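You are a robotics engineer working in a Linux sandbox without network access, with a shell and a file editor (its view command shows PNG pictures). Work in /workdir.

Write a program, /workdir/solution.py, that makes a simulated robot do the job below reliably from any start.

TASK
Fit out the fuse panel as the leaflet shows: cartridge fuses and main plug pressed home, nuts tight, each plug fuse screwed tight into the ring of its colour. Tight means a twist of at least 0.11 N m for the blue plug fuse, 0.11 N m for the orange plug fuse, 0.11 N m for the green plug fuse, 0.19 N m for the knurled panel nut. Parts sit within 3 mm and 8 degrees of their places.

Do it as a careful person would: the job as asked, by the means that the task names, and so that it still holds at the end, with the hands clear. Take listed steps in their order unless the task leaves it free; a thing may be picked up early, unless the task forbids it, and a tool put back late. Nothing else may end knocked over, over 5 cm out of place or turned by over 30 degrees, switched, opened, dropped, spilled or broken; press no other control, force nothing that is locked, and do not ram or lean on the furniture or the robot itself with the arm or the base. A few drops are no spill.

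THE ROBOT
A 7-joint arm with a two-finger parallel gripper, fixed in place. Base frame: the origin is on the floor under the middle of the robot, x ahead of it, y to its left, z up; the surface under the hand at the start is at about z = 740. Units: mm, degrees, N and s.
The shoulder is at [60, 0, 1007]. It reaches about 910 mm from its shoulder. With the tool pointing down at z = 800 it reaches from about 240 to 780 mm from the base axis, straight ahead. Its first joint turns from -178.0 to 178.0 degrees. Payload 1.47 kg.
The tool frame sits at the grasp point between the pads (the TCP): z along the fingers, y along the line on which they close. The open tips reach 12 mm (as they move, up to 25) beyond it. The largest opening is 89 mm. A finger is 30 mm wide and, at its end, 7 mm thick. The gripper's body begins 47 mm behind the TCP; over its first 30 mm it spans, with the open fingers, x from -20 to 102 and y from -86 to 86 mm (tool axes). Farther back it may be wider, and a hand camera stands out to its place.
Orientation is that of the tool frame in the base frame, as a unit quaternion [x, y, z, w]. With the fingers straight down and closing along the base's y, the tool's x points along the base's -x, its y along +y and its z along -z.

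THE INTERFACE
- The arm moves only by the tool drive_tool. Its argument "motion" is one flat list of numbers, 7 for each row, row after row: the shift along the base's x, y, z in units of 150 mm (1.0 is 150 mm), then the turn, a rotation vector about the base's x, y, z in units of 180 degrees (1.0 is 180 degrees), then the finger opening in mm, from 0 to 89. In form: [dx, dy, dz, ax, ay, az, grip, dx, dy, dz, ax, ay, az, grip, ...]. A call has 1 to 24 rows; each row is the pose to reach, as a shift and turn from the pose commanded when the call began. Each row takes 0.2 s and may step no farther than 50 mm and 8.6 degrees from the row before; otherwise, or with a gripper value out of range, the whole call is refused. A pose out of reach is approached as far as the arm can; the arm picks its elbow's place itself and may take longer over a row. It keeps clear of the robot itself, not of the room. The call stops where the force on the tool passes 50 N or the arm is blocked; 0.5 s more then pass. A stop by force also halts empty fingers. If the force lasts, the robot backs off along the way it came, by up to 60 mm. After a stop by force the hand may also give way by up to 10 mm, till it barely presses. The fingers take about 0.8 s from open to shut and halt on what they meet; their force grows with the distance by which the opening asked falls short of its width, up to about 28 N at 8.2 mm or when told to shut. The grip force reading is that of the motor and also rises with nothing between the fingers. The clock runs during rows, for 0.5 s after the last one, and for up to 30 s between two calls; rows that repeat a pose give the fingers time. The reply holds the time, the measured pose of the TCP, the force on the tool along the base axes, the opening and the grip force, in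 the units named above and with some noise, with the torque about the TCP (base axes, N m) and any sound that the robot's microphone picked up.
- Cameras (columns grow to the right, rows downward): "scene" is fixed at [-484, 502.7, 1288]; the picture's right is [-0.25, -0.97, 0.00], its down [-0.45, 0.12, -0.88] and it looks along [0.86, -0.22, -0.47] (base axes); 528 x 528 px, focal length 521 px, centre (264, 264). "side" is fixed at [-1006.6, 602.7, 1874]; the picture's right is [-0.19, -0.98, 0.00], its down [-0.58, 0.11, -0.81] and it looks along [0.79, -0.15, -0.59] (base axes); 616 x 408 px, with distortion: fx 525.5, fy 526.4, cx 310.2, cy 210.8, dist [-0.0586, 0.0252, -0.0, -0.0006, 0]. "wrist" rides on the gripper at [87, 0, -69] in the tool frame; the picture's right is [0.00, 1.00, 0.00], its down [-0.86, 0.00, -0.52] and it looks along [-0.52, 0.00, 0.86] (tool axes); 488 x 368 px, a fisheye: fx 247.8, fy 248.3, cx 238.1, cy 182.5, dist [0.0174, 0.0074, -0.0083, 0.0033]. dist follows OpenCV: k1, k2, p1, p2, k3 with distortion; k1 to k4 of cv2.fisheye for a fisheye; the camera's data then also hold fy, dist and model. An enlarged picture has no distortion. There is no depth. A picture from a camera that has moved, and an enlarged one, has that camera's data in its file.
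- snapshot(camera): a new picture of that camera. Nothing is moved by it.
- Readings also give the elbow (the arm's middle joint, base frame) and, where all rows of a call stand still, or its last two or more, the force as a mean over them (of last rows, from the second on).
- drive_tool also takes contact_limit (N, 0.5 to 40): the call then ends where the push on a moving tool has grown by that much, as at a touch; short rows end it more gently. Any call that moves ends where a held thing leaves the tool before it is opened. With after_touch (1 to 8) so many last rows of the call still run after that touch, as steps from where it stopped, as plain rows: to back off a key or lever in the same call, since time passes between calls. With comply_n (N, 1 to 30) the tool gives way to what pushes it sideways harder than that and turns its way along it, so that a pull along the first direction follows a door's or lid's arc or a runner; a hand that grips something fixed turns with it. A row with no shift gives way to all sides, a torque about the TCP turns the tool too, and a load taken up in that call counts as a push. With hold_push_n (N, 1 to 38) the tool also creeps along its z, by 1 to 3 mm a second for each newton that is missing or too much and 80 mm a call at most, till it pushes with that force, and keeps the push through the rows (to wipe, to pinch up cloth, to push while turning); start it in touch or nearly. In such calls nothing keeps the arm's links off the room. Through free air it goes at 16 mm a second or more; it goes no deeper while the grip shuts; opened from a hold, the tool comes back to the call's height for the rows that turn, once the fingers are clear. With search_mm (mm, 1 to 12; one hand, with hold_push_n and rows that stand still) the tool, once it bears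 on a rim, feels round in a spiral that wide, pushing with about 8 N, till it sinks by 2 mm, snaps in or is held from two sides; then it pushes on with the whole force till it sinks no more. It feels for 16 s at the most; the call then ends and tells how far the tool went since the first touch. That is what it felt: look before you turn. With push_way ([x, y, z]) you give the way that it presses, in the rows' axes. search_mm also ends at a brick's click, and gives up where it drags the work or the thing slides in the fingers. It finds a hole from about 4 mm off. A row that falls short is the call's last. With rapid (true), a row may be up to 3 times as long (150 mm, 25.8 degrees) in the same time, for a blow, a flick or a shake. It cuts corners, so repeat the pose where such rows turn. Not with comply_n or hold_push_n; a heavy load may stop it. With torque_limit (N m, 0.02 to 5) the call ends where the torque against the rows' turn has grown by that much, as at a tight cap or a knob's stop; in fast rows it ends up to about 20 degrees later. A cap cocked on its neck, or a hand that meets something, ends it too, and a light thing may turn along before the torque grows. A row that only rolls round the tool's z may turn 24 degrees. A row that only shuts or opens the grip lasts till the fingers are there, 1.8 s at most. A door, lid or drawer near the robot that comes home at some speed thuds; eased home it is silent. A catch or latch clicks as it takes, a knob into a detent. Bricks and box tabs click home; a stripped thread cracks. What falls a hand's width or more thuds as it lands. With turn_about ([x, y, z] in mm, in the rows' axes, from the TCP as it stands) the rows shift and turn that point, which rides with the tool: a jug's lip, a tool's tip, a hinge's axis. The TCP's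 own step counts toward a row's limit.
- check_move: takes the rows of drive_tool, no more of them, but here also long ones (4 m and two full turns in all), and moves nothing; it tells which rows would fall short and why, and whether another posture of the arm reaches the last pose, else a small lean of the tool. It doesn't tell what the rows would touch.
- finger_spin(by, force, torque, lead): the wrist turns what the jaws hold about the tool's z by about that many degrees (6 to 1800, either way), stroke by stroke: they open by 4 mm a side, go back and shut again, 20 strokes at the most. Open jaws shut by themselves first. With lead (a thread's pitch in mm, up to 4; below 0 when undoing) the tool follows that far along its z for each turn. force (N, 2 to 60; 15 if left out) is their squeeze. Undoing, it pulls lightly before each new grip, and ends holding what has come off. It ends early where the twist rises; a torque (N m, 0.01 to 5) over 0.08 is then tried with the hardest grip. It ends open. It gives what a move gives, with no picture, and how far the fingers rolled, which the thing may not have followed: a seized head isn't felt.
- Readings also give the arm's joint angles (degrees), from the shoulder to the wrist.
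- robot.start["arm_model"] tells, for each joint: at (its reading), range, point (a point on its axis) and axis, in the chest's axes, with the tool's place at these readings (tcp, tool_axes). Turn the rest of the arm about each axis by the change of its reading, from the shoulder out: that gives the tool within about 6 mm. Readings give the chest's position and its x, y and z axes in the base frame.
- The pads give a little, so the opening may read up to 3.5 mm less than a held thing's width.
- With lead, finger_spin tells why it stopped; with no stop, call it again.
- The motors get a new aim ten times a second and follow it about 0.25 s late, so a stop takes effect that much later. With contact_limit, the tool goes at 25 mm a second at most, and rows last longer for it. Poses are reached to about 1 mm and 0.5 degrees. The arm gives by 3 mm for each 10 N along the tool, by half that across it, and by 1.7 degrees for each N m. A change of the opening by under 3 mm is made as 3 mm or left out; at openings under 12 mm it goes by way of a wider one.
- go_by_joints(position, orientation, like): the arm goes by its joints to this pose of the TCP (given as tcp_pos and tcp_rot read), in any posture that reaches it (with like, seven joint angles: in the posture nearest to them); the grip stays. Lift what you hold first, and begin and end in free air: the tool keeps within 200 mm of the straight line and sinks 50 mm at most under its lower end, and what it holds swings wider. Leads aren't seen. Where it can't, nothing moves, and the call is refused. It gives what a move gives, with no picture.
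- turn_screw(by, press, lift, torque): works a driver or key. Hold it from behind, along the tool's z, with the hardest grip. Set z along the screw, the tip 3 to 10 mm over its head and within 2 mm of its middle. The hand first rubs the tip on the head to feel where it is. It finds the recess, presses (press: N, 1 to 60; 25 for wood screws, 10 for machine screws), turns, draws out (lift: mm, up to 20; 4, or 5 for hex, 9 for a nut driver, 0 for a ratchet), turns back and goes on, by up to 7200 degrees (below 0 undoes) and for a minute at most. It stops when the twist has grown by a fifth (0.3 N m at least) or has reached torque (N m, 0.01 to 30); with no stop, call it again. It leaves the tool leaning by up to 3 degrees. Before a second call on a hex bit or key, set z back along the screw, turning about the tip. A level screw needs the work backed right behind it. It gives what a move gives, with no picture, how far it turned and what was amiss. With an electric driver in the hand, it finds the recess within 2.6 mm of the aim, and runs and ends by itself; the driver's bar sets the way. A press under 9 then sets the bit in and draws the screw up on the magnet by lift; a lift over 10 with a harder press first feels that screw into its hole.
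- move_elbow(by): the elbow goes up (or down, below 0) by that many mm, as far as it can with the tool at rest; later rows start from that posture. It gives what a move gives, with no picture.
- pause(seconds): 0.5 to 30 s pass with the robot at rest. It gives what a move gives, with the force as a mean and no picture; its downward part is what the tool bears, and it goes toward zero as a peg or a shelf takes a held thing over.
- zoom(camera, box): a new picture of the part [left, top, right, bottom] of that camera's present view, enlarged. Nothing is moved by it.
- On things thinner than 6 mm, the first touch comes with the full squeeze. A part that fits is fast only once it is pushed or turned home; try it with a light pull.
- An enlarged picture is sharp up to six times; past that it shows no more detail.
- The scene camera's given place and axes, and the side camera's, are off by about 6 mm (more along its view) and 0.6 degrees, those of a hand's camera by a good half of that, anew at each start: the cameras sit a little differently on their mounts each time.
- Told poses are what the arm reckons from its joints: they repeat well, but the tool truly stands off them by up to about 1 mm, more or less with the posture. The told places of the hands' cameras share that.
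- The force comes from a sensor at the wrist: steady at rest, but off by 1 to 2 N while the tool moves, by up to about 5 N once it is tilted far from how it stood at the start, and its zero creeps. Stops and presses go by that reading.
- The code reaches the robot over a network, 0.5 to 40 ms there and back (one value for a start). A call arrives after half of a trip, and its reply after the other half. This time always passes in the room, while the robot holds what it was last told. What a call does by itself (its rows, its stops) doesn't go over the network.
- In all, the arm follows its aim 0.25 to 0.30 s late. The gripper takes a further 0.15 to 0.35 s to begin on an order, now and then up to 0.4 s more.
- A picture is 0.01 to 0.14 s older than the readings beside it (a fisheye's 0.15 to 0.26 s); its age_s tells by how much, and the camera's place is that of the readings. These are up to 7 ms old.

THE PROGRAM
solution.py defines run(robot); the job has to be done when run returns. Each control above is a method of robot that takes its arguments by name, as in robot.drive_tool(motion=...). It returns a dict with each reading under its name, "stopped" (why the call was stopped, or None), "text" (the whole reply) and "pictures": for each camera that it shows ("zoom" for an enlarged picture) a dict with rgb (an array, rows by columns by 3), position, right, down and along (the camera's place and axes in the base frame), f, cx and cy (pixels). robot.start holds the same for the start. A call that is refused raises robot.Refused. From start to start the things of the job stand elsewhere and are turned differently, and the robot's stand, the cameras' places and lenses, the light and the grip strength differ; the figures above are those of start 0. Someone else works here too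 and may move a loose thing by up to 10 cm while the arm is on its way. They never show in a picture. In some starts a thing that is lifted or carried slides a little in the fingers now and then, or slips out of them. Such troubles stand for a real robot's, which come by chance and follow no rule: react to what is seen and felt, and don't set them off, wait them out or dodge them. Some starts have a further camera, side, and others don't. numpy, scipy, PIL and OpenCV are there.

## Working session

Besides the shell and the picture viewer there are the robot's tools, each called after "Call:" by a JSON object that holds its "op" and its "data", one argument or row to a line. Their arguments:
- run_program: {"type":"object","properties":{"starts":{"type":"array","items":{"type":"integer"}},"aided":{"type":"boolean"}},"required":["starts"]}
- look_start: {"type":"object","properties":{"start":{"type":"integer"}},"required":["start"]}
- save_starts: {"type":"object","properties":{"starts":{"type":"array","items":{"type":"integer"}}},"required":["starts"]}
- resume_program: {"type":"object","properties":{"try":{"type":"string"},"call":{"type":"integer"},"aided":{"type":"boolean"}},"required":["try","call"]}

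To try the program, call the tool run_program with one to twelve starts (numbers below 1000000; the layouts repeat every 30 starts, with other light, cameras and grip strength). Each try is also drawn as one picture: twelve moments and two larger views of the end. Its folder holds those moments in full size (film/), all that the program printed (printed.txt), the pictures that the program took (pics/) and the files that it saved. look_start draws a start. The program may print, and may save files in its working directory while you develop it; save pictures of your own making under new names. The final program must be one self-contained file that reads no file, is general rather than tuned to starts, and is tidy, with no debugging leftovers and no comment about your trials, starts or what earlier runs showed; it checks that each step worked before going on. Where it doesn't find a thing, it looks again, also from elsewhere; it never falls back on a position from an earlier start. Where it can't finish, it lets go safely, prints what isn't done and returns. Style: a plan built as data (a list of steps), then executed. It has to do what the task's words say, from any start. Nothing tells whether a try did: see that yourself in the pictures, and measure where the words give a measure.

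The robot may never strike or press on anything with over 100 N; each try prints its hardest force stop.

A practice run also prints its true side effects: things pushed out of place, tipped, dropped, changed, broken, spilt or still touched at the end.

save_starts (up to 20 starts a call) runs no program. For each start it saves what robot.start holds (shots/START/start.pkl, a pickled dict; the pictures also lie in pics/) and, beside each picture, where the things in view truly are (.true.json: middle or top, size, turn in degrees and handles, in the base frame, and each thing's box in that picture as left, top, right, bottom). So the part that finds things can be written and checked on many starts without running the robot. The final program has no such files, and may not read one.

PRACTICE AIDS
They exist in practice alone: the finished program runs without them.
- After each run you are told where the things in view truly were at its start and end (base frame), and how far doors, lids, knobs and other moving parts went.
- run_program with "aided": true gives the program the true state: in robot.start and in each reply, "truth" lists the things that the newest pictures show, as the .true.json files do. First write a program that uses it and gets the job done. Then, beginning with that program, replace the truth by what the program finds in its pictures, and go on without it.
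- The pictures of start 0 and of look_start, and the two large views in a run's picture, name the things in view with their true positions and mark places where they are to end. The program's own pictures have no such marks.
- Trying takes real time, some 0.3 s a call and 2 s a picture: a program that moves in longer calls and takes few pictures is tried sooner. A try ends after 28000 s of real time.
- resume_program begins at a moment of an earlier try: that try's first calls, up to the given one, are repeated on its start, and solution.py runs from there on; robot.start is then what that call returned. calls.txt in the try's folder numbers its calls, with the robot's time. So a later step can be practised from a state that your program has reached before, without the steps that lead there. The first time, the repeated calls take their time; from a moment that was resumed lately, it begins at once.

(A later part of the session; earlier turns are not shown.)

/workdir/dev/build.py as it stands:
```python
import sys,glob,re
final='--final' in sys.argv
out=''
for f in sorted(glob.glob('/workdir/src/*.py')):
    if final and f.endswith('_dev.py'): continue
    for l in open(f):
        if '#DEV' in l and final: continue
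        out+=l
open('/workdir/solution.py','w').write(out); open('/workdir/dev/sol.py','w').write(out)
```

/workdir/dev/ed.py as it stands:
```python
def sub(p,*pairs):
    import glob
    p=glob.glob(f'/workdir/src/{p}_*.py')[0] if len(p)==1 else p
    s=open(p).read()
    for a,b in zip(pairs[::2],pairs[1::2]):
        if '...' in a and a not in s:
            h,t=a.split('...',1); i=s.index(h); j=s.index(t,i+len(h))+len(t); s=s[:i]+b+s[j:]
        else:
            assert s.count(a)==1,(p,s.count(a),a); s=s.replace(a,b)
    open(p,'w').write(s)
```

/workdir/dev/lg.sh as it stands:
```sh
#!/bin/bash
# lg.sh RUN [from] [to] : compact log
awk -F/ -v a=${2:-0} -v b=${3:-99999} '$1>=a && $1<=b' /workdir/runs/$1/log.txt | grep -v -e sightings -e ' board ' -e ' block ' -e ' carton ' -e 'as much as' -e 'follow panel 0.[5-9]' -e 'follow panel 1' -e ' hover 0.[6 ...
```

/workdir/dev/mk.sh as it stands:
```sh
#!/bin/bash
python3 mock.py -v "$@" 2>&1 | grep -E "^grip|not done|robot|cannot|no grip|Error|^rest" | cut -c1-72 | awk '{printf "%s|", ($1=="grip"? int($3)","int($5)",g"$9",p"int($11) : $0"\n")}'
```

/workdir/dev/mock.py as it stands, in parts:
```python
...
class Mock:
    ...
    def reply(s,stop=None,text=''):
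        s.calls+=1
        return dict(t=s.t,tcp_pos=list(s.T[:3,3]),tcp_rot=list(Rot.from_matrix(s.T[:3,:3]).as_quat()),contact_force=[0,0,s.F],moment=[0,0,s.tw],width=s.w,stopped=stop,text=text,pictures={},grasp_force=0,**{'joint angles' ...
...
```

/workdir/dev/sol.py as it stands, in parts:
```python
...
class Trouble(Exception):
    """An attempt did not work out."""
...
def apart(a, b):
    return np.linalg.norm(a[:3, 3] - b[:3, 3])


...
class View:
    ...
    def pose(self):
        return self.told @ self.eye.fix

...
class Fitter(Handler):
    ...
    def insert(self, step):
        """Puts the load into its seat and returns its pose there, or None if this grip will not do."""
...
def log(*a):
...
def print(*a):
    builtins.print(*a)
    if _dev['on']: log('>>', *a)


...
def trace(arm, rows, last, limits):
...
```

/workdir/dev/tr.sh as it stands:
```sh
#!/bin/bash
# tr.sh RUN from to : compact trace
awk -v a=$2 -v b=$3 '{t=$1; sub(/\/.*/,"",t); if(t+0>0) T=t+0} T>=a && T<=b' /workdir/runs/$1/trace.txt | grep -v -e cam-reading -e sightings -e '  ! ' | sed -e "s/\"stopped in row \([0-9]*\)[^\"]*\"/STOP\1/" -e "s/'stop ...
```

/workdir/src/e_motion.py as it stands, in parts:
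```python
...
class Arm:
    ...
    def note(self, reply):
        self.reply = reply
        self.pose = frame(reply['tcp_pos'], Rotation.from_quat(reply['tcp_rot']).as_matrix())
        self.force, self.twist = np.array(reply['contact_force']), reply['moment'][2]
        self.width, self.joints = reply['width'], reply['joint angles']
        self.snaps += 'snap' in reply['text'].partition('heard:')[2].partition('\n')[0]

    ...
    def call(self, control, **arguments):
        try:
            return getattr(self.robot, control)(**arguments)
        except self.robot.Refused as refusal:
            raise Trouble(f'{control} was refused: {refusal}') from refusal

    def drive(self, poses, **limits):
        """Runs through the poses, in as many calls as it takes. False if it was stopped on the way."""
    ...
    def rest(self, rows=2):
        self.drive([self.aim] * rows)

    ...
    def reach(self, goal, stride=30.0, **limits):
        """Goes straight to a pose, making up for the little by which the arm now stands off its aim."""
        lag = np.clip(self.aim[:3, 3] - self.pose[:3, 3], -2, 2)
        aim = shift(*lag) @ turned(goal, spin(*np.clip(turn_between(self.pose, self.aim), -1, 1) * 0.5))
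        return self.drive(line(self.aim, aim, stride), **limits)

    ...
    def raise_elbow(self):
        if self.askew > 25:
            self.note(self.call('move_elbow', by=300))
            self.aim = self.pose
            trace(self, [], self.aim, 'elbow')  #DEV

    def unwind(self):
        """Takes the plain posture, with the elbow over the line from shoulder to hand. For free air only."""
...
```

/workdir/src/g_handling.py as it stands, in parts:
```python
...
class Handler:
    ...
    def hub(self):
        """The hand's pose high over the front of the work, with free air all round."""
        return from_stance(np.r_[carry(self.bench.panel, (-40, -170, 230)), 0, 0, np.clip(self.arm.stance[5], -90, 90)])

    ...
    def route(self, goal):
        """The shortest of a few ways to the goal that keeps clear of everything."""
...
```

```bash
cd /workdir; bash dev/tr.sh 027_start67 0 57 260;  bash dev/tr.sh 027_start67 73 110 200 | head -20
```

```text
0/0 drops  /workdir/runs/027_start67
0/0 ===== cartridge fuse 1 0
0/11 cover roughly 0.33 [495. 215. 743.] -38.00
 6.5 1 p [450.6 286.5 987.7] lag [0. 0. 0.] F [-0.1 0.0 0.0] Mz 0.0 w 49.9 q [32 2 5 111 0 67 -144] 
 11.5 22 p [479.5 261.6 1015.9] lag [0.14 -0.48 -0.54] F [0.0 0.2 0.0] Mz 0.0 w 49.9 q [31 3 1 105 0 72 -20] 
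 12.8 1 p [479.5 261.6 1015.9] lag [0.14 -0.48 -0.54] F [0.0 0.2 -0.1] Mz 0.0 w 88.8 q [31 3 1 105 0 72 -20] 
 15.0 8 p [479.2 260.8 1015.2] lag [0.44 0.32 0.16] F [0.4 0.2 -0.2] Mz -0.01 w 88.8 q [32 -15 -3 135 21 32 -39] 
15/25 search panel 0.65 [603.09 350.09 770.]
 19.2 9 p [678.5 112.6 1015.5] lag [0.43 0.05 -0.14] F [0.4 0.4 0.0] Mz -0.03 w 88.8 q [19 14 -16 101 34 46 -61] 
 21.1 6 p [577.9 209.9 1015.4] lag [0.33 0. -0.04] F [0.4 0.1 -0.2] Mz -0.02 w 88.8 q [29 -2 -10 122 24 34 -44] 
 22.9 6 p [477.6 307.4 1015.4] lag [-0.08 -0.25 -0.04] F [0.3 0.3 0.0] Mz -0.04 w 88.8 q [33 -11 2 133 12 28 -20] 
 24.8 6 p [376.2 404.9 1015.5] lag [0.61 -0.49 -0.14] F [0.4 0.4 -0.1] Mz -0.04 w 88.8 q [38 -12 14 134 -1 27 8] 
 26.6 6 p [276.1 501.8 1015.1] lag [0. -0.14 0.26] F [0.3 0.2 0.0] Mz -0.03 w 88.8 q [39 -5 30 125 -18 32 36] 
27/40 search panel 0.58 [603.04 352.92 770.]
27/42 wall 416.78 0.01 leaflet [-33.38 136.51 0. 0. -0. -7.88]
 28.4 0 elbow p [276. 501.9 1015.1] lag [0. 0. 0.] F [0.4 0.2 0.0] Mz -0.02 w 88.8 q [39 -5 30 125 -18 32 36] ['out of reach approached as far as the arm can: row 1']
 32.5 17 p [622.4 334.4 906.] lag [0.24 0.12 -0.25] F [0.0 0.2 -0.1] Mz 0.0 w 88.8 q [27 41 6 69 -4 70 77] 
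 36.3 16 p [621.4 386. 905.9] lag [-0.21 0.66 -0.15] F [0.1 0.0 0.1] Mz 0.0 w 88.8 q [24 50 20 55 -16 77 -5] 
 38.6 8 p [569. 332.8 936.] lag [-0.03 -0.17 0.36] F [0.4 0.2 -0.2] Mz -0.02 w 88.8 q [0 14 33 120 2 18 -18] 
 39.5 0 elbow p [569. 332.8 936.] lag [0. 0. 0.] F [0.4 0.2 -0.1] Mz -0.02 w 88.8 q [0 14 33 120 2 18 -18] ['out of reach approached as far as the arm can: row 1']
 43.5 17 p [569.1 384.8 906.5] lag [-0.05 0.42 -0.75] F [0.1 0.2 -0.1] Mz 0.0 w 88.8 q [12 41 37 76 -25 70 -85] 
44/61 calibrated 0.83 [-2.51 1.34 2.29 0.09 0.58 -0.28] [603.61 350.7 740.93] -44.96
44/61 wall 416.00 -0.00 leaflet [-37.49 136.42 0. 0. -0. -6.03]
44/70 cover 0.43 0.83 [14.67 -165.89 0.55 -0.44 -0.39 3.19]
44/70 follow panel 0.79 [-0.27 0.05 0.13 -0.2 0.03 -0.16]
44/71 board 0.57 0.86 [-249.85 -75.91 -0. -0. -0. 0.05]
44/72 block 0.58 0.92 [249.9 -74.51 0. -0. -0. 0.16]
44/73 carton 0.49 0.58 [-469.76 54.25 0. 0. 0. 3.55]
 52.5 1 p [569.1 384.8 906.5] lag [-0.05 0.42 -0.75] F [0.1 0.2 -0.1] Mz 0.0 w 69.9 q [12 41 37 76 -25 70 -85] 
 53.8 0 elbow p [575. 381. 914.3] lag [0. 0. 0.] F [2.3 -2.3 2.8] Mz 0.01 w 69.9 q [32 36 7 76 -4 67 -97] ['out of reach approached as far as the arm can: row 1']
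 56.4 10 p [365.5 496.7 851.8] lag [5.89 -4.12 7.83] F [0.1 0.2 0.0] Mz 0.0 w 69.9 q [44 30 17 97 -10 55 -96] 
56/84 examine cartridge fuse 0.97 at [-248.9 -56.7 20.5] tilt 90.1 err [-0.4 0.3 0.4] t8
 73.5 2 {c: 12} p [379.7 491.7 816.4] lag [6.19 -3.98 7.8] F [0.1 0.1 -0.4] Mz -0.01 w 29.9 q [48 33 11 98 -7 51 -74] 
 75.1 1 p [379.8 491.7 816.6] lag [6.09 -3.98 7.6] F [0.2 0.1 -0.3] Mz -0.01 w 88.8 q [48 33 11 98 -7 51 -74] 
 79.0 16 p [270. 573.2 1008.6] lag [6.1 -4.21 7.69] F [0.3 0.3 -0.2] Mz -0.04 w 88.8 q [73 8 -1 111 -24 35 44] 
 80.8 6 p [368.6 473.1 1008.8] lag [6.28 -3.32 7.49] F [0.3 0.3 0.0] Mz -0.05 w 88.8 q [64 -2 -6 124 -13 28 22] 
 82.7 6 p [467.5 374.5 1008.5] lag [6.16 -3.93 7.79] F [0.3 0.1 0.0] Mz -0.02 w 88.8 q [57 -4 -15 127 3 26 -6] 
 84.5 6 p [566.3 275.5 1008.3] lag [6.14 -4.14 7.99] F [0.4 0.4 -0.1] Mz -0.04 w 88.8 q [50 1 -24 120 21 31 -35] 
 85.4 0 elbow p [566.2 275.6 1008.4] lag [0. 0. 0.] F [0.4 0.5 -0.1] Mz -0.04 w 88.8 q [50 1 -24 120 21 31 -35] ['out of reach approached as far as the arm can: row 1']
 87.5 7 p [671.7 171.3 1016.7] lag [-0.47 0.85 -0.41] F [0.4 0.4 0.0] Mz -0.04 w 88.8 q [42 16 -34 102 38 44 -57] 
88/123 cover 0.41 0.82 [15.61 -165.94 0.4 -0.13 -0.23 3.35]
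88/124 follow panel 0.80 [-0.01 -0.15 0.51 -0.2 -0.08 0.11]
88/125 board 0.57 0.89 [-250.16 -75.36 -0. -0. -0. -0.07]
88/125 block 0.57 0.94 [250.19 -74.55 0. -0. -0. 0.08]
88/126 carton 0.53 0.60 [-470.14 55.25 0. 0. 0. 4.24]
 96.1 1 p [671.7 171.4 1016.7] lag [-0.47 0.75 -0.41] F [0.3 0.4 -0.1] Mz -0.04 w 69.9 q [42 16 -34 102 38 44 -57] 
 96.9 0 elbow p [671.7 171.4 1016.7] lag [0. 0. 0.] F [0.4 0.4 0.0] Mz -0.03 w 69.9 q [42 16 -34 102 38 44 -57] ['out of reach approached as far as the arm can: row 1']
 100.2 13 p [555.2 449.8 866.2] lag [0.09 -0.18 0.43] F [0.3 0.2 -0.3] Mz 0.0 w 69.9 q [56 48 -22 66 17 69 -46] 
 103.3 12 p [525.7 429.7 862.6] lag [0.01 -0.76 0.26] F [0.2 0.1 -0.3] Mz -0.02 w 69.9 q [54 29 -13 102 10 36 -103] 
103/140 follow panel 0.76 [0.52 -0.36 -0.72 0.04 0.08 0.08]
103/140 inspect 0.00 at [-96.6 26.9 23.7] tilt 89.5 err [166.1 -49.5 3.6] t8
 106.2 9 p [337.1 459. 859.6] lag [0.32 -0.5 0.03] F [0.1 0.2 -0.3] Mz 0.0 w 69.9 q [65 20 -7 111 3 50 -102] 
```

```bash
cd /workdir; cat > dev/lagscan.py <<'EOF'
import re,glob,sys
import numpy as np
n=0
for f in sorted(glob.glob('runs/0[12]*_start*/trace.txt')):
    L=open(f).read().split('\n'); prev=None; big=False; pl=''
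    for l in L:
        m=re.search(r'^\s+([\d.]+) (\d+) (.*?)p \[([^\]]*)\] lag \[([^\]]*)\] F \[([^\]]*)\]',l)
        if not m: continue
        p=np.array(m.group(4).split(),float); lag=np.array(m.group(5).split(),float); F=np.array(m.group(6).split(','),float)
        if 'elbow' in m.group(3) or 'unwind' in m.group(3):
            n+=1
            if 'elbow' in m.group(3) and np.linalg.norm(p-prev)>1.5: print('ELBOW',f.split('/')[1],m.group(1),p-prev,F)
        b=np.linalg.norm(lag)>3.5 and np.linalg.norm(F)<3 and 'STOP' not in l and 'out of reach' not in l
        if b and not big: print('LAG',f.split('/')[1],' '.join(l.split())[:170]); print('   prev',' '.join(pl.split())[:200])
        big=b; prev=p; pl=l
print(n)
EOF
python3 dev/lagscan.py | cut -c1-230 | head -70
```

```text
LAG 011_start11 86.4 13 {'contact_limit': 3.5} p [484. 579.4 793.5] lag [ 0.25 0.37 -10.09] F [-0.4, 0.0, 0.1] Mz 0.04 w 13.6 q [ 46 71 22 37 -21 75 -75] ["stopped in row 7: the force on
   prev 84.4 1 p [484.3 579.5 798.6] lag [-0.09 0.48 0.46] F [-0.4, -0.1, -0.2] Mz 0.01 w 13.9 q [ 47 70 22 36 -21 76 -75] []
LAG 011_start11 95.5 12 {'contact_limit': 4} p [484. 579.1 801.8] lag [ -0.52 -0.15 -11.76] F [-0.4, -0.7, 0.4] Mz 0.0 w 0.0 q [ 46 69 22 38 -21 75 -75] ["stopped in row 8: the force on 
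   prev 93.4 3 {'contact_limit': 4} p [484.6 579.3 808.2] lag [-0.58 -0.34 -0.17] F [-0.5, -0.2, 0.1] Mz 0.0 w 0.0 q [ 46 69 22 37 -21 76 -76] []
LAG 011_start11 149.0 12 {'contact_limit': 4} p [484.6 578.4 795.9] lag [-0.05 0.06 -5.86] F [-0.4, 0.2, 0.7] Mz 0.0 w 0.0 q [ 42 71 33 39 -32 76 -72] ["stopped in row 11: the force on t
   prev 146.2 3 {'contact_limit': 4} p [483.6 579.2 808. ] lag [ 0.27 -0.23 -0.17] F [-0.3, 0.0, 0.3] Mz 0.0 w 0.0 q [ 44 71 33 35 -32 79 -72] []
LAG 011_start11 201.8 13 {'contact_limit': 4} p [483.7 580. 795.9] lag [ 0.43 -0.01 -5.66] F [-0.5, -0.6, 0.9] Mz 0.0 w 0.0 q [ 62 70 -24 37 23 75 92] ["stopped in row 12: the force on t
   prev 198.8 2 {'contact_limit': 4} p [484.6 578.5 808.5] lag [-0.14 0.45 0.03] F [-0.4, -0.3, 0.4] Mz 0.0 w 0.0 q [ 62 69 -24 37 23 76 92] []
LAG 011_start11 243.3 13 {'contact_limit': 3.5} p [447.2 543.2 793.6] lag [-0.06 -0.21 -9.79] F [0.2, -0.4, 0.0] Mz -0.05 w 13.6 q [ 51 50 6 71 -6 59 -77] ["stopped in row 8: the force o
   prev 241.1 1 p [447. 542.7 799.9] lag [-0.21 0.36 0.07] F [0.0, -0.3, 0.2] Mz 0.0 w 13.6 q [ 51 50 6 71 -6 60 -78] []
LAG 011_start11 252.4 13 {'contact_limit': 4} p [447.5 542.2 801.6] lag [ -0.01 -0.15 -11.46] F [-0.3, -0.3, 0.4] Mz -0.01 w 0.0 q [ 50 49 7 72 -6 59 -78] ["stopped in row 9: the force o
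   prev 250.1 2 {'contact_limit': 4} p [447.5 542.8 808.4] lag [ 0.16 -0.16 -0.07] F [-0.4, -0.3, 0.0] Mz 0.01 w 0.0 q [ 50 49 7 72 -6 60 -78] []
LAG 011_start11 313.6 13 {'contact_limit': 4} p [447.6 542.4 795.9] lag [-0.06 0.96 -5.96] F [0.1, -0.4, 0.9] Mz 0.01 w 0.0 q [ 79 58 -41 70 37 65 82] ["stopped in row 12: the force on t
   prev 310.5 3 {'contact_limit': 4} p [446.9 542.5 808.5] lag [ 0.56 0.71 -0.27] F [-0.4, -0.1, 0.1] Mz 0.01 w 0.0 q [ 80 57 -41 70 37 66 82] []
LAG 011_start11 355.8 16 {'contact_limit': 3.5} p [531.6 496.6 805.9] lag [ 0.03 -0.79 -5.37] F [0.1, 0.2, -2.4] Mz 0.01 w 9.9 q [ 61 57 -26 62 24 66 -9] ["stopped in row 14: the force o
   prev 352.4 1 p [532.1 496.4 819.9] lag [ 0.2 -0.27 0.22] F [-0.3, -0.1, -2.8] Mz 0.01 w 9.9 q [ 61 56 -26 61 24 68 -9] []
LAG 011_start11 416.1 15 {'contact_limit': 3.5} p [532. 495.8 806.8] lag [-0.01 -0.33 -5.91] F [-0.4, -0.3, -2.2] Mz 0.02 w 9.9 q [ 56 55 -16 63 14 64 -5] ["stopped in row 14: the force 
   prev 412.8 1 p [531.3 495.7 819.3] lag [ 0.18 -0.01 0.28] F [-0.4, 0.0, -2.6] Mz 0.01 w 9.9 q [ 55 54 -16 62 14 66 -5] []
LAG 011_start11 476.8 15 {'contact_limit': 3.5} p [531.8 494.9 806.7] lag [ 0.7 -0.31 -5.73] F [0.0, -0.2, -2.5] Mz 0.01 w 9.9 q [ 38 54 15 64 -13 63 8] ["stopped in row 13: the force on
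   prev 473.6 1 p [530.8 495.1 819.5] lag [ 0.92 -0.07 0.27] F [-0.4, -0.1, -3.4] Mz 0.01 w 9.9 q [ 37 53 15 63 -13 65 7] []
LAG 011_start11 537.2 14 {'contact_limit': 3.5} p [533. 495.5 805.6] lag [-0.46 0.14 -5.6 ] F [0.1, 0.1, -2.2] Mz 0.01 w 9.9 q [ 26 59 37 62 -34 68 16] ["stopped in row 13: the force on 
   prev 534.0 1 p [531.8 494.5 817.8] lag [0.25 0.6 0.15] F [0.2, -0.3, -2.9] Mz 0.01 w 9.9 q [ 26 58 37 62 -33 69 16] []
LAG 011_start11 598.3 15 {'contact_limit': 3.5} p [532.5 494.9 806.5] lag [ 1.15 0.3 -5.7 ] F [0.0, -0.2, -2.3] Mz 0.03 w 9.9 q [ 24 61 42 62 -39 70 18] ["stopped in row 13: the force on
   prev 595.2 1 p [531.5 494.5 818.5] lag [1.61 0.34 0.62] F [-0.3, 0.0, -3.3] Mz 0.03 w 9.9 q [ 24 60 43 61 -39 71 18] []
LAG 011_start11 674.7 13 {'contact_limit': 3.5} p [437. 588.2 812.1] lag [ 0.69 -0.09 -10.15] F [-0.2, 0.4, 0.2] Mz 0.02 w 23.1 q [-109 -60 152 55 27 69 -148] ["stopped in row 6: the for
   prev 673.0 1 p [436.5 587.8 817.6] lag [ 0.41 0.02 -0.04] F [0.4, 0.1, -0.3] Mz 0.02 w 23.5 q [-109 -60 152 55 26 70 -148] []
LAG 011_start11 1016.2 12 {'contact_limit': 3.5} p [629.6 386.4 815.2] lag [ 0.24 0.57 -11.34] F [-0.1, -0.4, 0.2] Mz -0.01 w 24.1 q [-10 60 56 86 -43 42 -24] ["stopped in row 5: the for
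   prev 1014.6 1 p [628.6 387.1 819.3] lag [0.38 0.32 0.01] F [-0.3, -0.3, -0.6] Mz 0.0 w 24.1 q [-10 60 56 86 -43 42 -24] []
LAG 011_start11 1020.8 12 {'contact_limit': 3.5} p [629.9 386.9 815.2] lag [ -0.2 0.28 -11.11] F [-0.2, -0.1, -0.6] Mz 0.01 w 24.1 q [-10 60 56 86 -43 42 -25] ["stopped in row 5: the for
   prev 1019.4 1 p [630.1 387.3 818.6] lag [ 0.02 -0.34 0.24] F [-0.3, -0.1, -0.3] Mz 0.0 w 24.1 q [-10 60 56 86 -43 42 -25] []
LAG 011_start11 1027.2 12 {'contact_limit': 3.5} p [629.2 385.8 815.7] lag [ 0.06 -1.2 -12.01] F [0.2, 0.1, -0.1] Mz -0.01 w 24.1 q [-10 60 55 86 -42 42 -25] ["stopped in row 4: the forc
   prev 1025.8 1 p [629. 386. 819.3] lag [ 0.02 -1.18 -0.16] F [0.3, -0.4, -0.6] Mz 0.04 w 24.1 q [-10 59 56 86 -42 42 -25] []
LAG 011_start11 1032.0 12 {'contact_limit': 3.5} p [629.3 386.9 816.2] lag [ -0.86 0.86 -12.01] F [0.8, 0.0, 0.0] Mz -0.01 w 23.1 q [ -9 60 55 86 -42 42 -25] ["stopped in row 5: the forc
   prev 1030.5 1 p [628.5 386.6 819.2] lag [-0.15 0.89 0.34] F [-0.3, -0.4, -0.3] Mz 0.0 w 24.1 q [-10 59 56 86 -42 42 -25] []
LAG 011_start11 1036.4 13 {'contact_limit': 3.5} p [629.4 386.6 816.3] lag [ 1.72 -1.08 -12.61] F [0.1, 0.0, -0.7] Mz 0.03 w 23.1 q [ -9 59 55 86 -42 42 -25] ["stopped in row 4: the forc
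   prev 1035.1 1 p [630.5 387.1 819.8] lag [ 0.79 -0.91 -0.16] F [0.0, -0.6, -0.1] Mz 0.03 w 23.1 q [ -9 59 55 85 -42 43 -25] []
LAG 011_start11 1042.3 12 {'contact_limit': 3.5} p [630. 387.6 817.8] lag [ -0.63 0.58 -13.61] F [-1.5, -1.8, -0.9] Mz 0.02 w 23.1 q [ -9 59 55 85 -41 42 -26] ["stopped in row 3: the for
   prev 1041.1 1 p [629.5 388.5 819.1] lag [-0.52 -0.22 0.34] F [-0.1, 0.0, -0.2] Mz 0.01 w 23.1 q [ -9 59 55 85 -42 42 -25] []
LAG 011_start11 1046.7 12 {'contact_limit': 3.5} p [629.3 384.7 819.2] lag [ -0.31 0.1 -16.31] F [0.0, -0.3, 0.5] Mz 0.02 w 23.1 q [ -9 59 55 86 -41 42 -26] ["stopped in row 4: the force
   prev 1045.4 1 p [629.4 384.8 819.2] lag [-0.03 -0.1 -0.96] F [-0.4, -0.9, 0.7] Mz 0.02 w 23.1 q [-10 59 55 86 -41 42 -26] []
LAG 011_start11 1051.2 12 {'contact_limit': 3.5} p [629.2 387.2 817.9] lag [ -0.99 0.15 -13.51] F [0.8, -0.9, 0.3] Mz -0.01 w 23.1 q [ -9 59 54 86 -41 41 -25] ["stopped in row 4: the for
   prev 1049.8 1 p [629.7 387.8 818.6] lag [-0.6 -0.39 0.54] F [1.9, 0.5, 0.3] Mz -0.04 w 23.1 q [ -9 59 55 86 -41 42 -25] []
LAG 011_start11 1056.7 13 {'contact_limit': 3.5} p [630.6 384.7 820.3] lag [ -1.45 0.13 -18.01] F [0.1, 0.2, 0.6] Mz 0.02 w 23.1 q [ -9 59 55 86 -41 42 -26] ["stopped in row 4: the force
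   prev 1055.4 1 p [630.8 385. 820.3] lag [-0.96 -0.73 -1.56] F [-0.2, -0.4, 2.2] Mz 0.02 w 23.1 q [ -9 59 55 86 -41 42 -26] []
LAG 011_start11 1062.2 12 {'contact_limit': 3.5} p [630.4 387.8 818.5] lag [ 1.89 -0.79 -13.91] F [-0.9, 0.3, -0.4] Mz 0.02 w 23.1 q [ -8 59 54 85 -40 42 -26] ["stopped in row 4: the for
   prev 1060.9 1 p [630.4 387.8 818.5] lag [ 1.74 -0.29 0.74] F [-0.6, 1.1, -1.6] Mz -0.01 w 23.1 q [ -8 59 54 85 -41 42 -26] []
LAG 011_start11 1066.7 14 {'contact_limit': 3.5} p [629.3 386.4 820.3] lag [ -1.33 -0.73 -18.01] F [1.9, 1.1, -0.7] Mz 0.0 w 23.1 q [ -9 58 54 86 -40 42 -25] ["stopped in row 4: the forc
   prev 1065.5 1 p [628.2 386. 820.9] lag [-0.4 -0.33 -1.56] F [-0.5, -0.1, 3.1] Mz 0.03 w 23.1 q [ -9 58 54 86 -40 42 -25] []
LAG 011_start11 1074.5 13 {'contact_limit': 3.5} p [629.6 387.3 818.8] lag [ 1.18 0.71 -11.78] F [0.5, -0.4, -0.1] Mz 0.03 w 23.1 q [ -7 59 54 84 -39 45 -26] ["stopped in row 5: the forc
   prev 1073.0 1 p [629.1 388.1 823. ] lag [ 1.1 0.52 -0.37] F [0.0, 0.1, -0.2] Mz 0.02 w 23.1 q [ -7 58 54 84 -39 45 -26] []
LAG 011_start11 1079.2 12 {'contact_limit': 3.5} p [629.9 387.8 819.2] lag [ 1.34 0.15 -11.73] F [0.3, -0.2, -0.1] Mz 0.01 w 23.1 q [ -7 58 53 84 -39 44 -26] ["stopped in row 4: the forc
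   prev 1077.8 1 p [628.2 388.6 822.1] lag [ 1.33 -0.41 0.08] F [-0.1, 0.0, -0.2] Mz 0.02 w 23.1 q [ -7 58 53 84 -39 44 -26] []
LAG 011_start11 1083.8 12 {'contact_limit': 3.5} p [629.4 386.9 819.3] lag [ 0.43 -1.42 -11.73] F [0.1, 0.5, -0.3] Mz 0.03 w 23.1 q [ -7 58 53 84 -39 44 -26] ["stopped in row 5: the forc
   prev 1082.3 1 p [629.7 386.7 822.5] lag [ 0.37 -1.14 0.18] F [-0.2, 0.0, -0.1] Mz 0.01 w 23.1 q [ -7 58 53 84 -39 44 -26] []
LAG 011_start11 1088.4 12 {'contact_limit': 3.5} p [629.5 387.1 819.5] lag [ -0.85 1.47 -12.33] F [0.0, -1.4, 0.8] Mz -0.01 w 23.1 q [ -7 58 53 84 -39 44 -26] ["stopped in row 4: the for
   prev 1087.1 1 p [628.7 387.2 822.8] lag [-0.16 0.85 -0.22] F [-0.1, -0.1, -0.1] Mz 0.0 w 23.1 q [ -7 57 53 84 -38 44 -26] []
LAG 011_start11 1094.3 13 {'contact_limit': 3.5} p [629.7 386.6 820.5] lag [ 1.12 -0.04 -13.73] F [-0.1, -0.1, 0.1] Mz 0.02 w 23.1 q [ -7 58 53 84 -38 44 -27] ["stopped in row 3: the for
   prev 1093.2 1 p [631. 387.2 823.4] lag [ 0.27 -0.71 -0.62] F [-0.4, -0.1, 0.2] Mz 0.0 w 23.1 q [ -7 58 53 83 -38 45 -27] []
LAG 011_start11 1100.4 13 {'contact_limit': 3.5} p [630.9 389.1 823.2] lag [ -2.35 0.03 -17.23] F [-0.2, -0.6, 0.3] Mz 0.01 w 23.1 q [ -6 58 53 83 -38 44 -27] ["stopped in row 4: the for
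   prev 1099.2 1 p [631. 389.1 823.2] lag [-1.59 -0.1 -1.42] F [-0.8, -0.6, 1.0] Mz 0.0 w 23.1 q [ -6 58 53 83 -38 44 -27] []
LAG 011_start11 1104.8 13 {'contact_limit': 3.5} p [628.9 386.3 821. ] lag [ 0.53 -1.11 -13.43] F [0.1, -0.1, 0.4] Mz 0.01 w 23.1 q [ -7 57 52 85 -38 43 -26] ["stopped in row 4: the forc
   prev 1103.6 1 p [629.4 386.6 823.1] lag [ 0.2 -0.55 0.18] F [-0.6, -0.4, -0.6] Mz 0.0 w 23.1 q [ -7 57 52 85 -38 43 -26] []
LAG 011_start11 1109.5 13 {'contact_limit': 3.5} p [629.3 388.4 823.4] lag [ -1.14 0.55 -17.23] F [-0.2, -0.1, 1.0] Mz 0.0 w 23.1 q [ -7 57 52 84 -37 44 -27] ["stopped in row 4: the forc
   prev 1108.1 1 p [629.4 388.4 823.4] lag [-0.88 0.36 -1.22] F [-0.3, -0.8, 2.2] Mz 0.0 w 23.1 q [ -7 57 52 84 -37 44 -27] []
LAG 011_start11 1114.0 11 {'contact_limit': 3.5} p [629.8 386.7 821.4] lag [ 1.62 -0.03 -13.13] F [-0.2, -0.1, 0.0] Mz 0.04 w 23.1 q [ -6 57 52 84 -37 44 -27] ["stopped in row 4: the for
   prev 1112.6 1 p [629.8 386.8 821.5] lag [1.09 0.28 0.88] F [-1.7, -1.3, -0.7] Mz 0.01 w 23.1 q [ -6 57 52 84 -37 44 -27] []
LAG 011_start11 1118.4 13 {'contact_limit': 3.5} p [630.3 388.2 823.3] lag [ 0.73 0.24 -16.83] F [0.2, -0.3, 0.4] Mz 0.02 w 23.1 q [ -6 57 52 84 -37 44 -27] ["stopped in row 4: the force
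   prev 1117.1 1 p [630.4 388.2 823.3] lag [ 0.24 0.31 -0.92] F [-0.9, -1.5, 1.0] Mz 0.01 w 23.1 q [ -6 57 52 84 -37 44 -27] []
LAG 011_start11 1130.9 12 {'contact_limit': 3.5} p [630.5 386.8 822.6] lag [ 1.32 0.31 -11.72] F [-0.2, 0.0, -0.3] Mz 0.01 w 23.1 q [ -6 58 52 82 -35 46 -28] ["stopped in row 5: the forc
   prev 1129.4 1 p [630.6 386.9 826. ] lag [ 1.54 0.42 -0.1 ] F [-0.3, 0.1, -0.6] Mz 0.0 w 23.1 q [ -6 57 52 82 -35 46 -28] []Traceback (most recent call last):
  File "/workdir/dev/lagscan.py", line 14, in <module>
    if b and not big: print('LAG',f.split('/')[1],' '.join(l.split())[:170]); print('   prev',' '.join(pl.split())[:200])
                                                                              ~~~~~^^^^^^^^^^^^^^^^^^^^^^^^^^^^^^^^^^^^^^
BrokenPipeError: [Errno 32] Broken pipe
```

```bash
cd /workdir; sed -i "s/'STOP' not in l/'stopped' not in l.lower()/" dev/lagscan.py; python3 dev/lagscan.py | cut -c1-190 | tail -24
```

```text
LAG 011_start11 1080.0 1 p [629.7 390.8 825.7] lag [ 0.2 -3. -2.5] F [-0.6, 0.4, 1.2] Mz -0.02 w 23.1 q [ -7 58 54 83 -39 45 -26] []
   prev 1079.2 12 {'contact_limit': 3.5} p [629.9 387.8 819.2] lag [ 1.34 0.15 -11.73] F [0.3, -0.2, -0.1] Mz 0.01 w 23.1 q [ -7 58 53 84 -39 44 -26] ["stopped in row 4: the force on the too
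LAG 013_start0 975.1 2 p [427. 457.2 806.7] lag [-0.7 -0.5 -3.47] F [-0.2, -1.3, 2.6] Mz 0.03 w 42.9 q [ 61 36 -5 94 -19 56 114] []
   prev 974.2 2 p [427. 456.9 809.8] lag [-0.3 0.29 -3.6 ] F [-1.1, -1.9, 4.0] Mz 0.0 w 42.9 q [ 61 36 -5 94 -19 56 114] []
LAG 013_start6 632.9 3 p [579.6 277.5 807.4] lag [-1.9 -0.3 -3.1] F [0.0, 0.5, 2.6] Mz -0.01 w 41.7 q [ 19 34 11 98 -7 49 -144] []
   prev 631.7 7 p [576. 289.1 807.6] lag [ 1.7 -11.9 -3.3] F [1.7, 15.2, -0.8] Mz -1.07 w 38.7 q [ 31 34 -2 98 2 49 -75] []
ELBOW 014_start3 538.8 [ 0.2  1.  -1.1] [-0.1 -0.2 -0.4]
ELBOW 015_start19 1427.5 [-0.1  1.6  0.9] [-0.1  0.  -0.1]
LAG 018_start33 261.0 1 p [429.5 384.4 792.4] lag [-1.89 -0.9 -4.8 ] F [0.8, 0.1, 0.5] Mz 0.04 w 7.9 q [ 25 30 12 109 31 50 -121] ['mean force: [0.58, 0.2, 0.44]']
   prev 259.2 2 p [429.3 384.8 791.8] lag [-1.69 -1.3 -4.2 ] F [0.6, 0.6, 5.6] Mz 0.04 w 0.0 q [ 25 30 12 109 31 50 -121] ['mean force: [0.48, 0.72, 5.73]']
ELBOW 018_start34 271.1 [0.8 0.  1.3] [-0.3  0.5  1. ]
ELBOW 018_start37 64.0 [-0.9  1.2 -0.4] [-0.3  0.5  0.1]
LAG 018_start39 488.4 1 p [219.1 509. 781.5] lag [ 0.08 -1.38 -3.56] F [0.4, -0.8, 0.3] Mz -0.07 w 7.0 q [ 39 44 37 94 -14 65 -134] ['mean force: [0.27, -0.49, 0.57]']
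   prev 486.6 2 p [219. 509.1 781.1] lag [ 0.18 -1.48 -3.16] F [0.1, -0.9, 4.8] Mz -0.05 w 0.0 q [ 39 44 37 94 -14 65 -134] ['mean force: [0.1, -0.81, 5.1]']
ELBOW 020_start46 66.0 [-1.2  1.1 -0.3] [-0.6  0.1  0.5]
ELBOW 027_start67 53.8 [ 5.9 -3.8  7.8] [ 2.3 -2.3  2.8]
LAG 027_start67 56.4 10 p [365.5 496.7 851.8] lag [ 5.89 -4.12 7.83] F [0.1, 0.2, 0.0] Mz 0.0 w 69.9 q [ 44 30 17 97 -10 55 -96] ['mean force: [-0.07, 0.26, -0.24]']
   prev 53.8 0 elbow p [575. 381. 914.3] lag [0. 0. 0.] F [2.3, -2.3, 2.8] Mz 0.01 w 69.9 q [ 32 36 7 76 -4 67 -97] ['out of reach, approached as far as the arm can: row 1']
1135
```

```bash
cd /workdir; cat > /tmp/e1.py <<'EOF'
import sys
sys.path.insert(0,'/workdir/dev')
from ed import sub
sub('e', """            self.note(self.call('move_elbow', by=300))
            self.aim = self.pose
""", """            self.note(self.call('move_elbow', by=300))
            self.aim = self.pose if self.reply['stopped'] else self.aim
""")
sub('g', """        self.arm.raise_elbow()
        if self.arm.askew > 65 and self.arm.drive(self.route(self.hub())):
            self.arm.unwind()
        if not self.arm.drive(self.route(goal) + [goal] * rest):
            raise Trouble(f'the arm did not get there ({self.arm.reply["stopped"] or "out of reach"})')
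""", """        arm = self.arm
        arm.raise_elbow()
        if arm.askew > 65 and arm.drive(self.route(self.hub())):
            arm.unwind()
        if not arm.drive(self.route(goal) + [goal] * rest):
            raise Trouble(f'the arm did not get there ({arm.reply["stopped"] or "out of reach"})')
        if apart(arm.pose, goal) > 4.5:
            log('off aim', arm.pose[:3, 3] - goal[:3, 3])  #DEV
            arm.rest()
            arm.aim = arm.pose
            arm.reach(goal, 10, contact_limit=5)
""")
EOF
python3 /tmp/e1.py; for r in 67 69 74; do grep -h "twist" runs/027_start$r/log.txt | grep -v stroke | awk '{print $1,$3,$4}' | awk '$2>0.36' ; done; bash dev/lg.sh 027_start69 | grep "tw " 
```

```text
1074/1442 0.68 -113.10
799/1151 0.59 -117.70
602/923 0.40 -143.40
   tw 0.10 0.15 0.18 0.20 0.23 0.25 0.29
   tw 0.12 0.21 0.14 0.25 0.21 0.30
   tw 0.13 0.16 0.17 0.19
   tw 0.17 0.19 0.17
   tw 0.15 0.15 0.18 0.16 0.59
   tw 0.16 0.17 0.19
```

```bash
cd /workdir; bash dev/tr.sh 027_start69 783 802 200; bash dev/tr.sh 027_start67 1062 1077 200 | grep -v "^ "
```

```text
 785.3 14 p [395.1 372.9 823.6] lag [0.43 0.03 0.48] F [-0.4 -0.6 -0.2] Mz 0.0 w 39.6 q [62 18 -14 120 6 42 -59] 
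 787.0 5 p [395.3 372.8 823.8] lag [0.23 0.13 0.28] F [-0.4 -0.1 -0.3] Mz 0.0 w 39.2 q [49 17 -1 120 0 42 -130] 
 789.0 7 {c: 4} p [395.5 373.1 804.6] lag [0.27 -0.04 0.76] F [-0.5 0.0 0.2] Mz 0.0 w 39.2 q [49 19 -1 121 0 39 -130] 
 789.8 1 p [395.6 373.1 804.9] lag [0.17 -0.04 0.46] F [-0.5 0.0 0.2] Mz 0.0 w 39.2 q [49 19 -1 121 0 39 -130] 
 790.6 1 p [395.6 373.1 804.9] lag [0.17 -0.04 0.46] F [-0.3 0.0 0.1] Mz 0.01 w 39.2 q [49 19 -1 121 0 39 -130] 
 791.4 1 p [395.6 373.1 804.8] lag [0.17 -0.04 0.56] F [-0.4 0.0 0.2] Mz 0.01 w 39.2 q [49 19 -1 121 0 39 -130] 
 792.2 1 p [395.6 373.1 804.8] lag [0.17 -0.04 0.56] F [-0.4 0.0 0.2] Mz 0.01 w 39.2 q [49 19 -1 121 0 39 -130] 
 793.0 1 p [395.6 373.1 804.8] lag [0.17 -0.04 0.56] F [-0.3 0.0 0.3] Mz 0.0 w 39.2 q [49 19 -1 121 0 39 -130] 
 793.7 1 p [395.6 373.1 804.8] lag [0.17 -0.04 0.56] F [-0.4 0.0 0.2] Mz 0.01 w 39.2 q [49 19 -1 121 0 39 -130] 
 795.1 1 p [395.6 372.6 804.8] lag [0.17 0.46 0.56] F [-0.6 -2.0 0.3] Mz 0.0 w 32.9 q [49 20 -1 121 0 40 -130] 
 795.9 1 p [395.7 372.7 805.2] lag [-0.12 -0.1 -0.4] F [-0.2 -0.9 0.2] Mz 0.16 w 32.9 q [49 20 -1 121 0 40 -127] 
796/1145 twist 0.15 -127.10 [-0.2 -0.9 0.2] 805.20
 796.7 1 p [395.7 372.7 805.2] lag [-0.02 -0.01 0.] F [-0.2 -0.5 0.1] Mz 0.16 w 32.9 q [52 20 -4 121 2 40 -126] 
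797/1147 twist 0.15 -125.50 [-0.2 -0.5 0.1] 805.20
 797.5 1 p [395.8 372.6 805.2] lag [-0.12 0.09 0.] F [-0.3 0.0 0.1] Mz 0.19 w 32.9 q [53 20 -5 121 2 40 -123] 
798/1148 twist 0.18 -122.70 [-0.3 0. 0.1] 805.20
 798.3 1 p [395.8 372.6 805.1] lag [-0.02 -0.01 0.1] F [0.2 0.1 -0.1] Mz 0.17 w 32.9 q [53 20 -5 121 2 40 -120] 
798/1150 twist 0.16 -119.90 [0.2 0.1 -0.1] 805.10
 799.1 1 p [395.5 372.7 805.1] lag [0.28 -0.11 0.] F [-0.4 -0.3 0.2] Mz 0.6 w 32.9 q [53 20 -5 121 3 40 -118] 
799/1151 twist 0.59 -117.70 [-0.4 -0.3 0.2] 805.10
 800.2 1 p [395.5 372.7 805.1] lag [0.28 -0.11 0.] F [-0.1 -0.1 0.3] Mz 0.0 w 39.6 q [53 20 -6 121 3 40 -117] 
1070/1436 twist 0.13 -125.60 [0.6 0.3 0.] 806.70
1071/1437 twist 0.15 -123.30 [0.6 0.5 0.] 806.60
1072/1439 twist 0.16 -120.40 [0.3 0.2 -0.2] 806.60
1073/1440 twist 0.19 -117.60 [0.3 0. -0.1] 806.60
1074/1441 twist 0.15 -115.10 [0.4 0. 0.] 806.50
1074/1442 twist 0.68 -113.10 [0.2 -0.3 -0.2] 806.50
```

```bash
cd /workdir; python3 dev/build.py; cat dev/drops.json; cd dev; timeout 550 bash mk.sh 0 7 2>&1 | tail -8
```

```text
{}
19,-4,g16,p90|5,-4,g16,p90|1,0,g16,p0|-13,-13,g16,p0|-11,-13,g16,p0|16,-7,g16,p20|-1,-12,g16,p0|7,-7,g16,p10|-12,-12,g16,p0|1,0,g16,p0|start 0 robot 878 calls 459 pics 92 cpu 29
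|KeyError: 7
|
```

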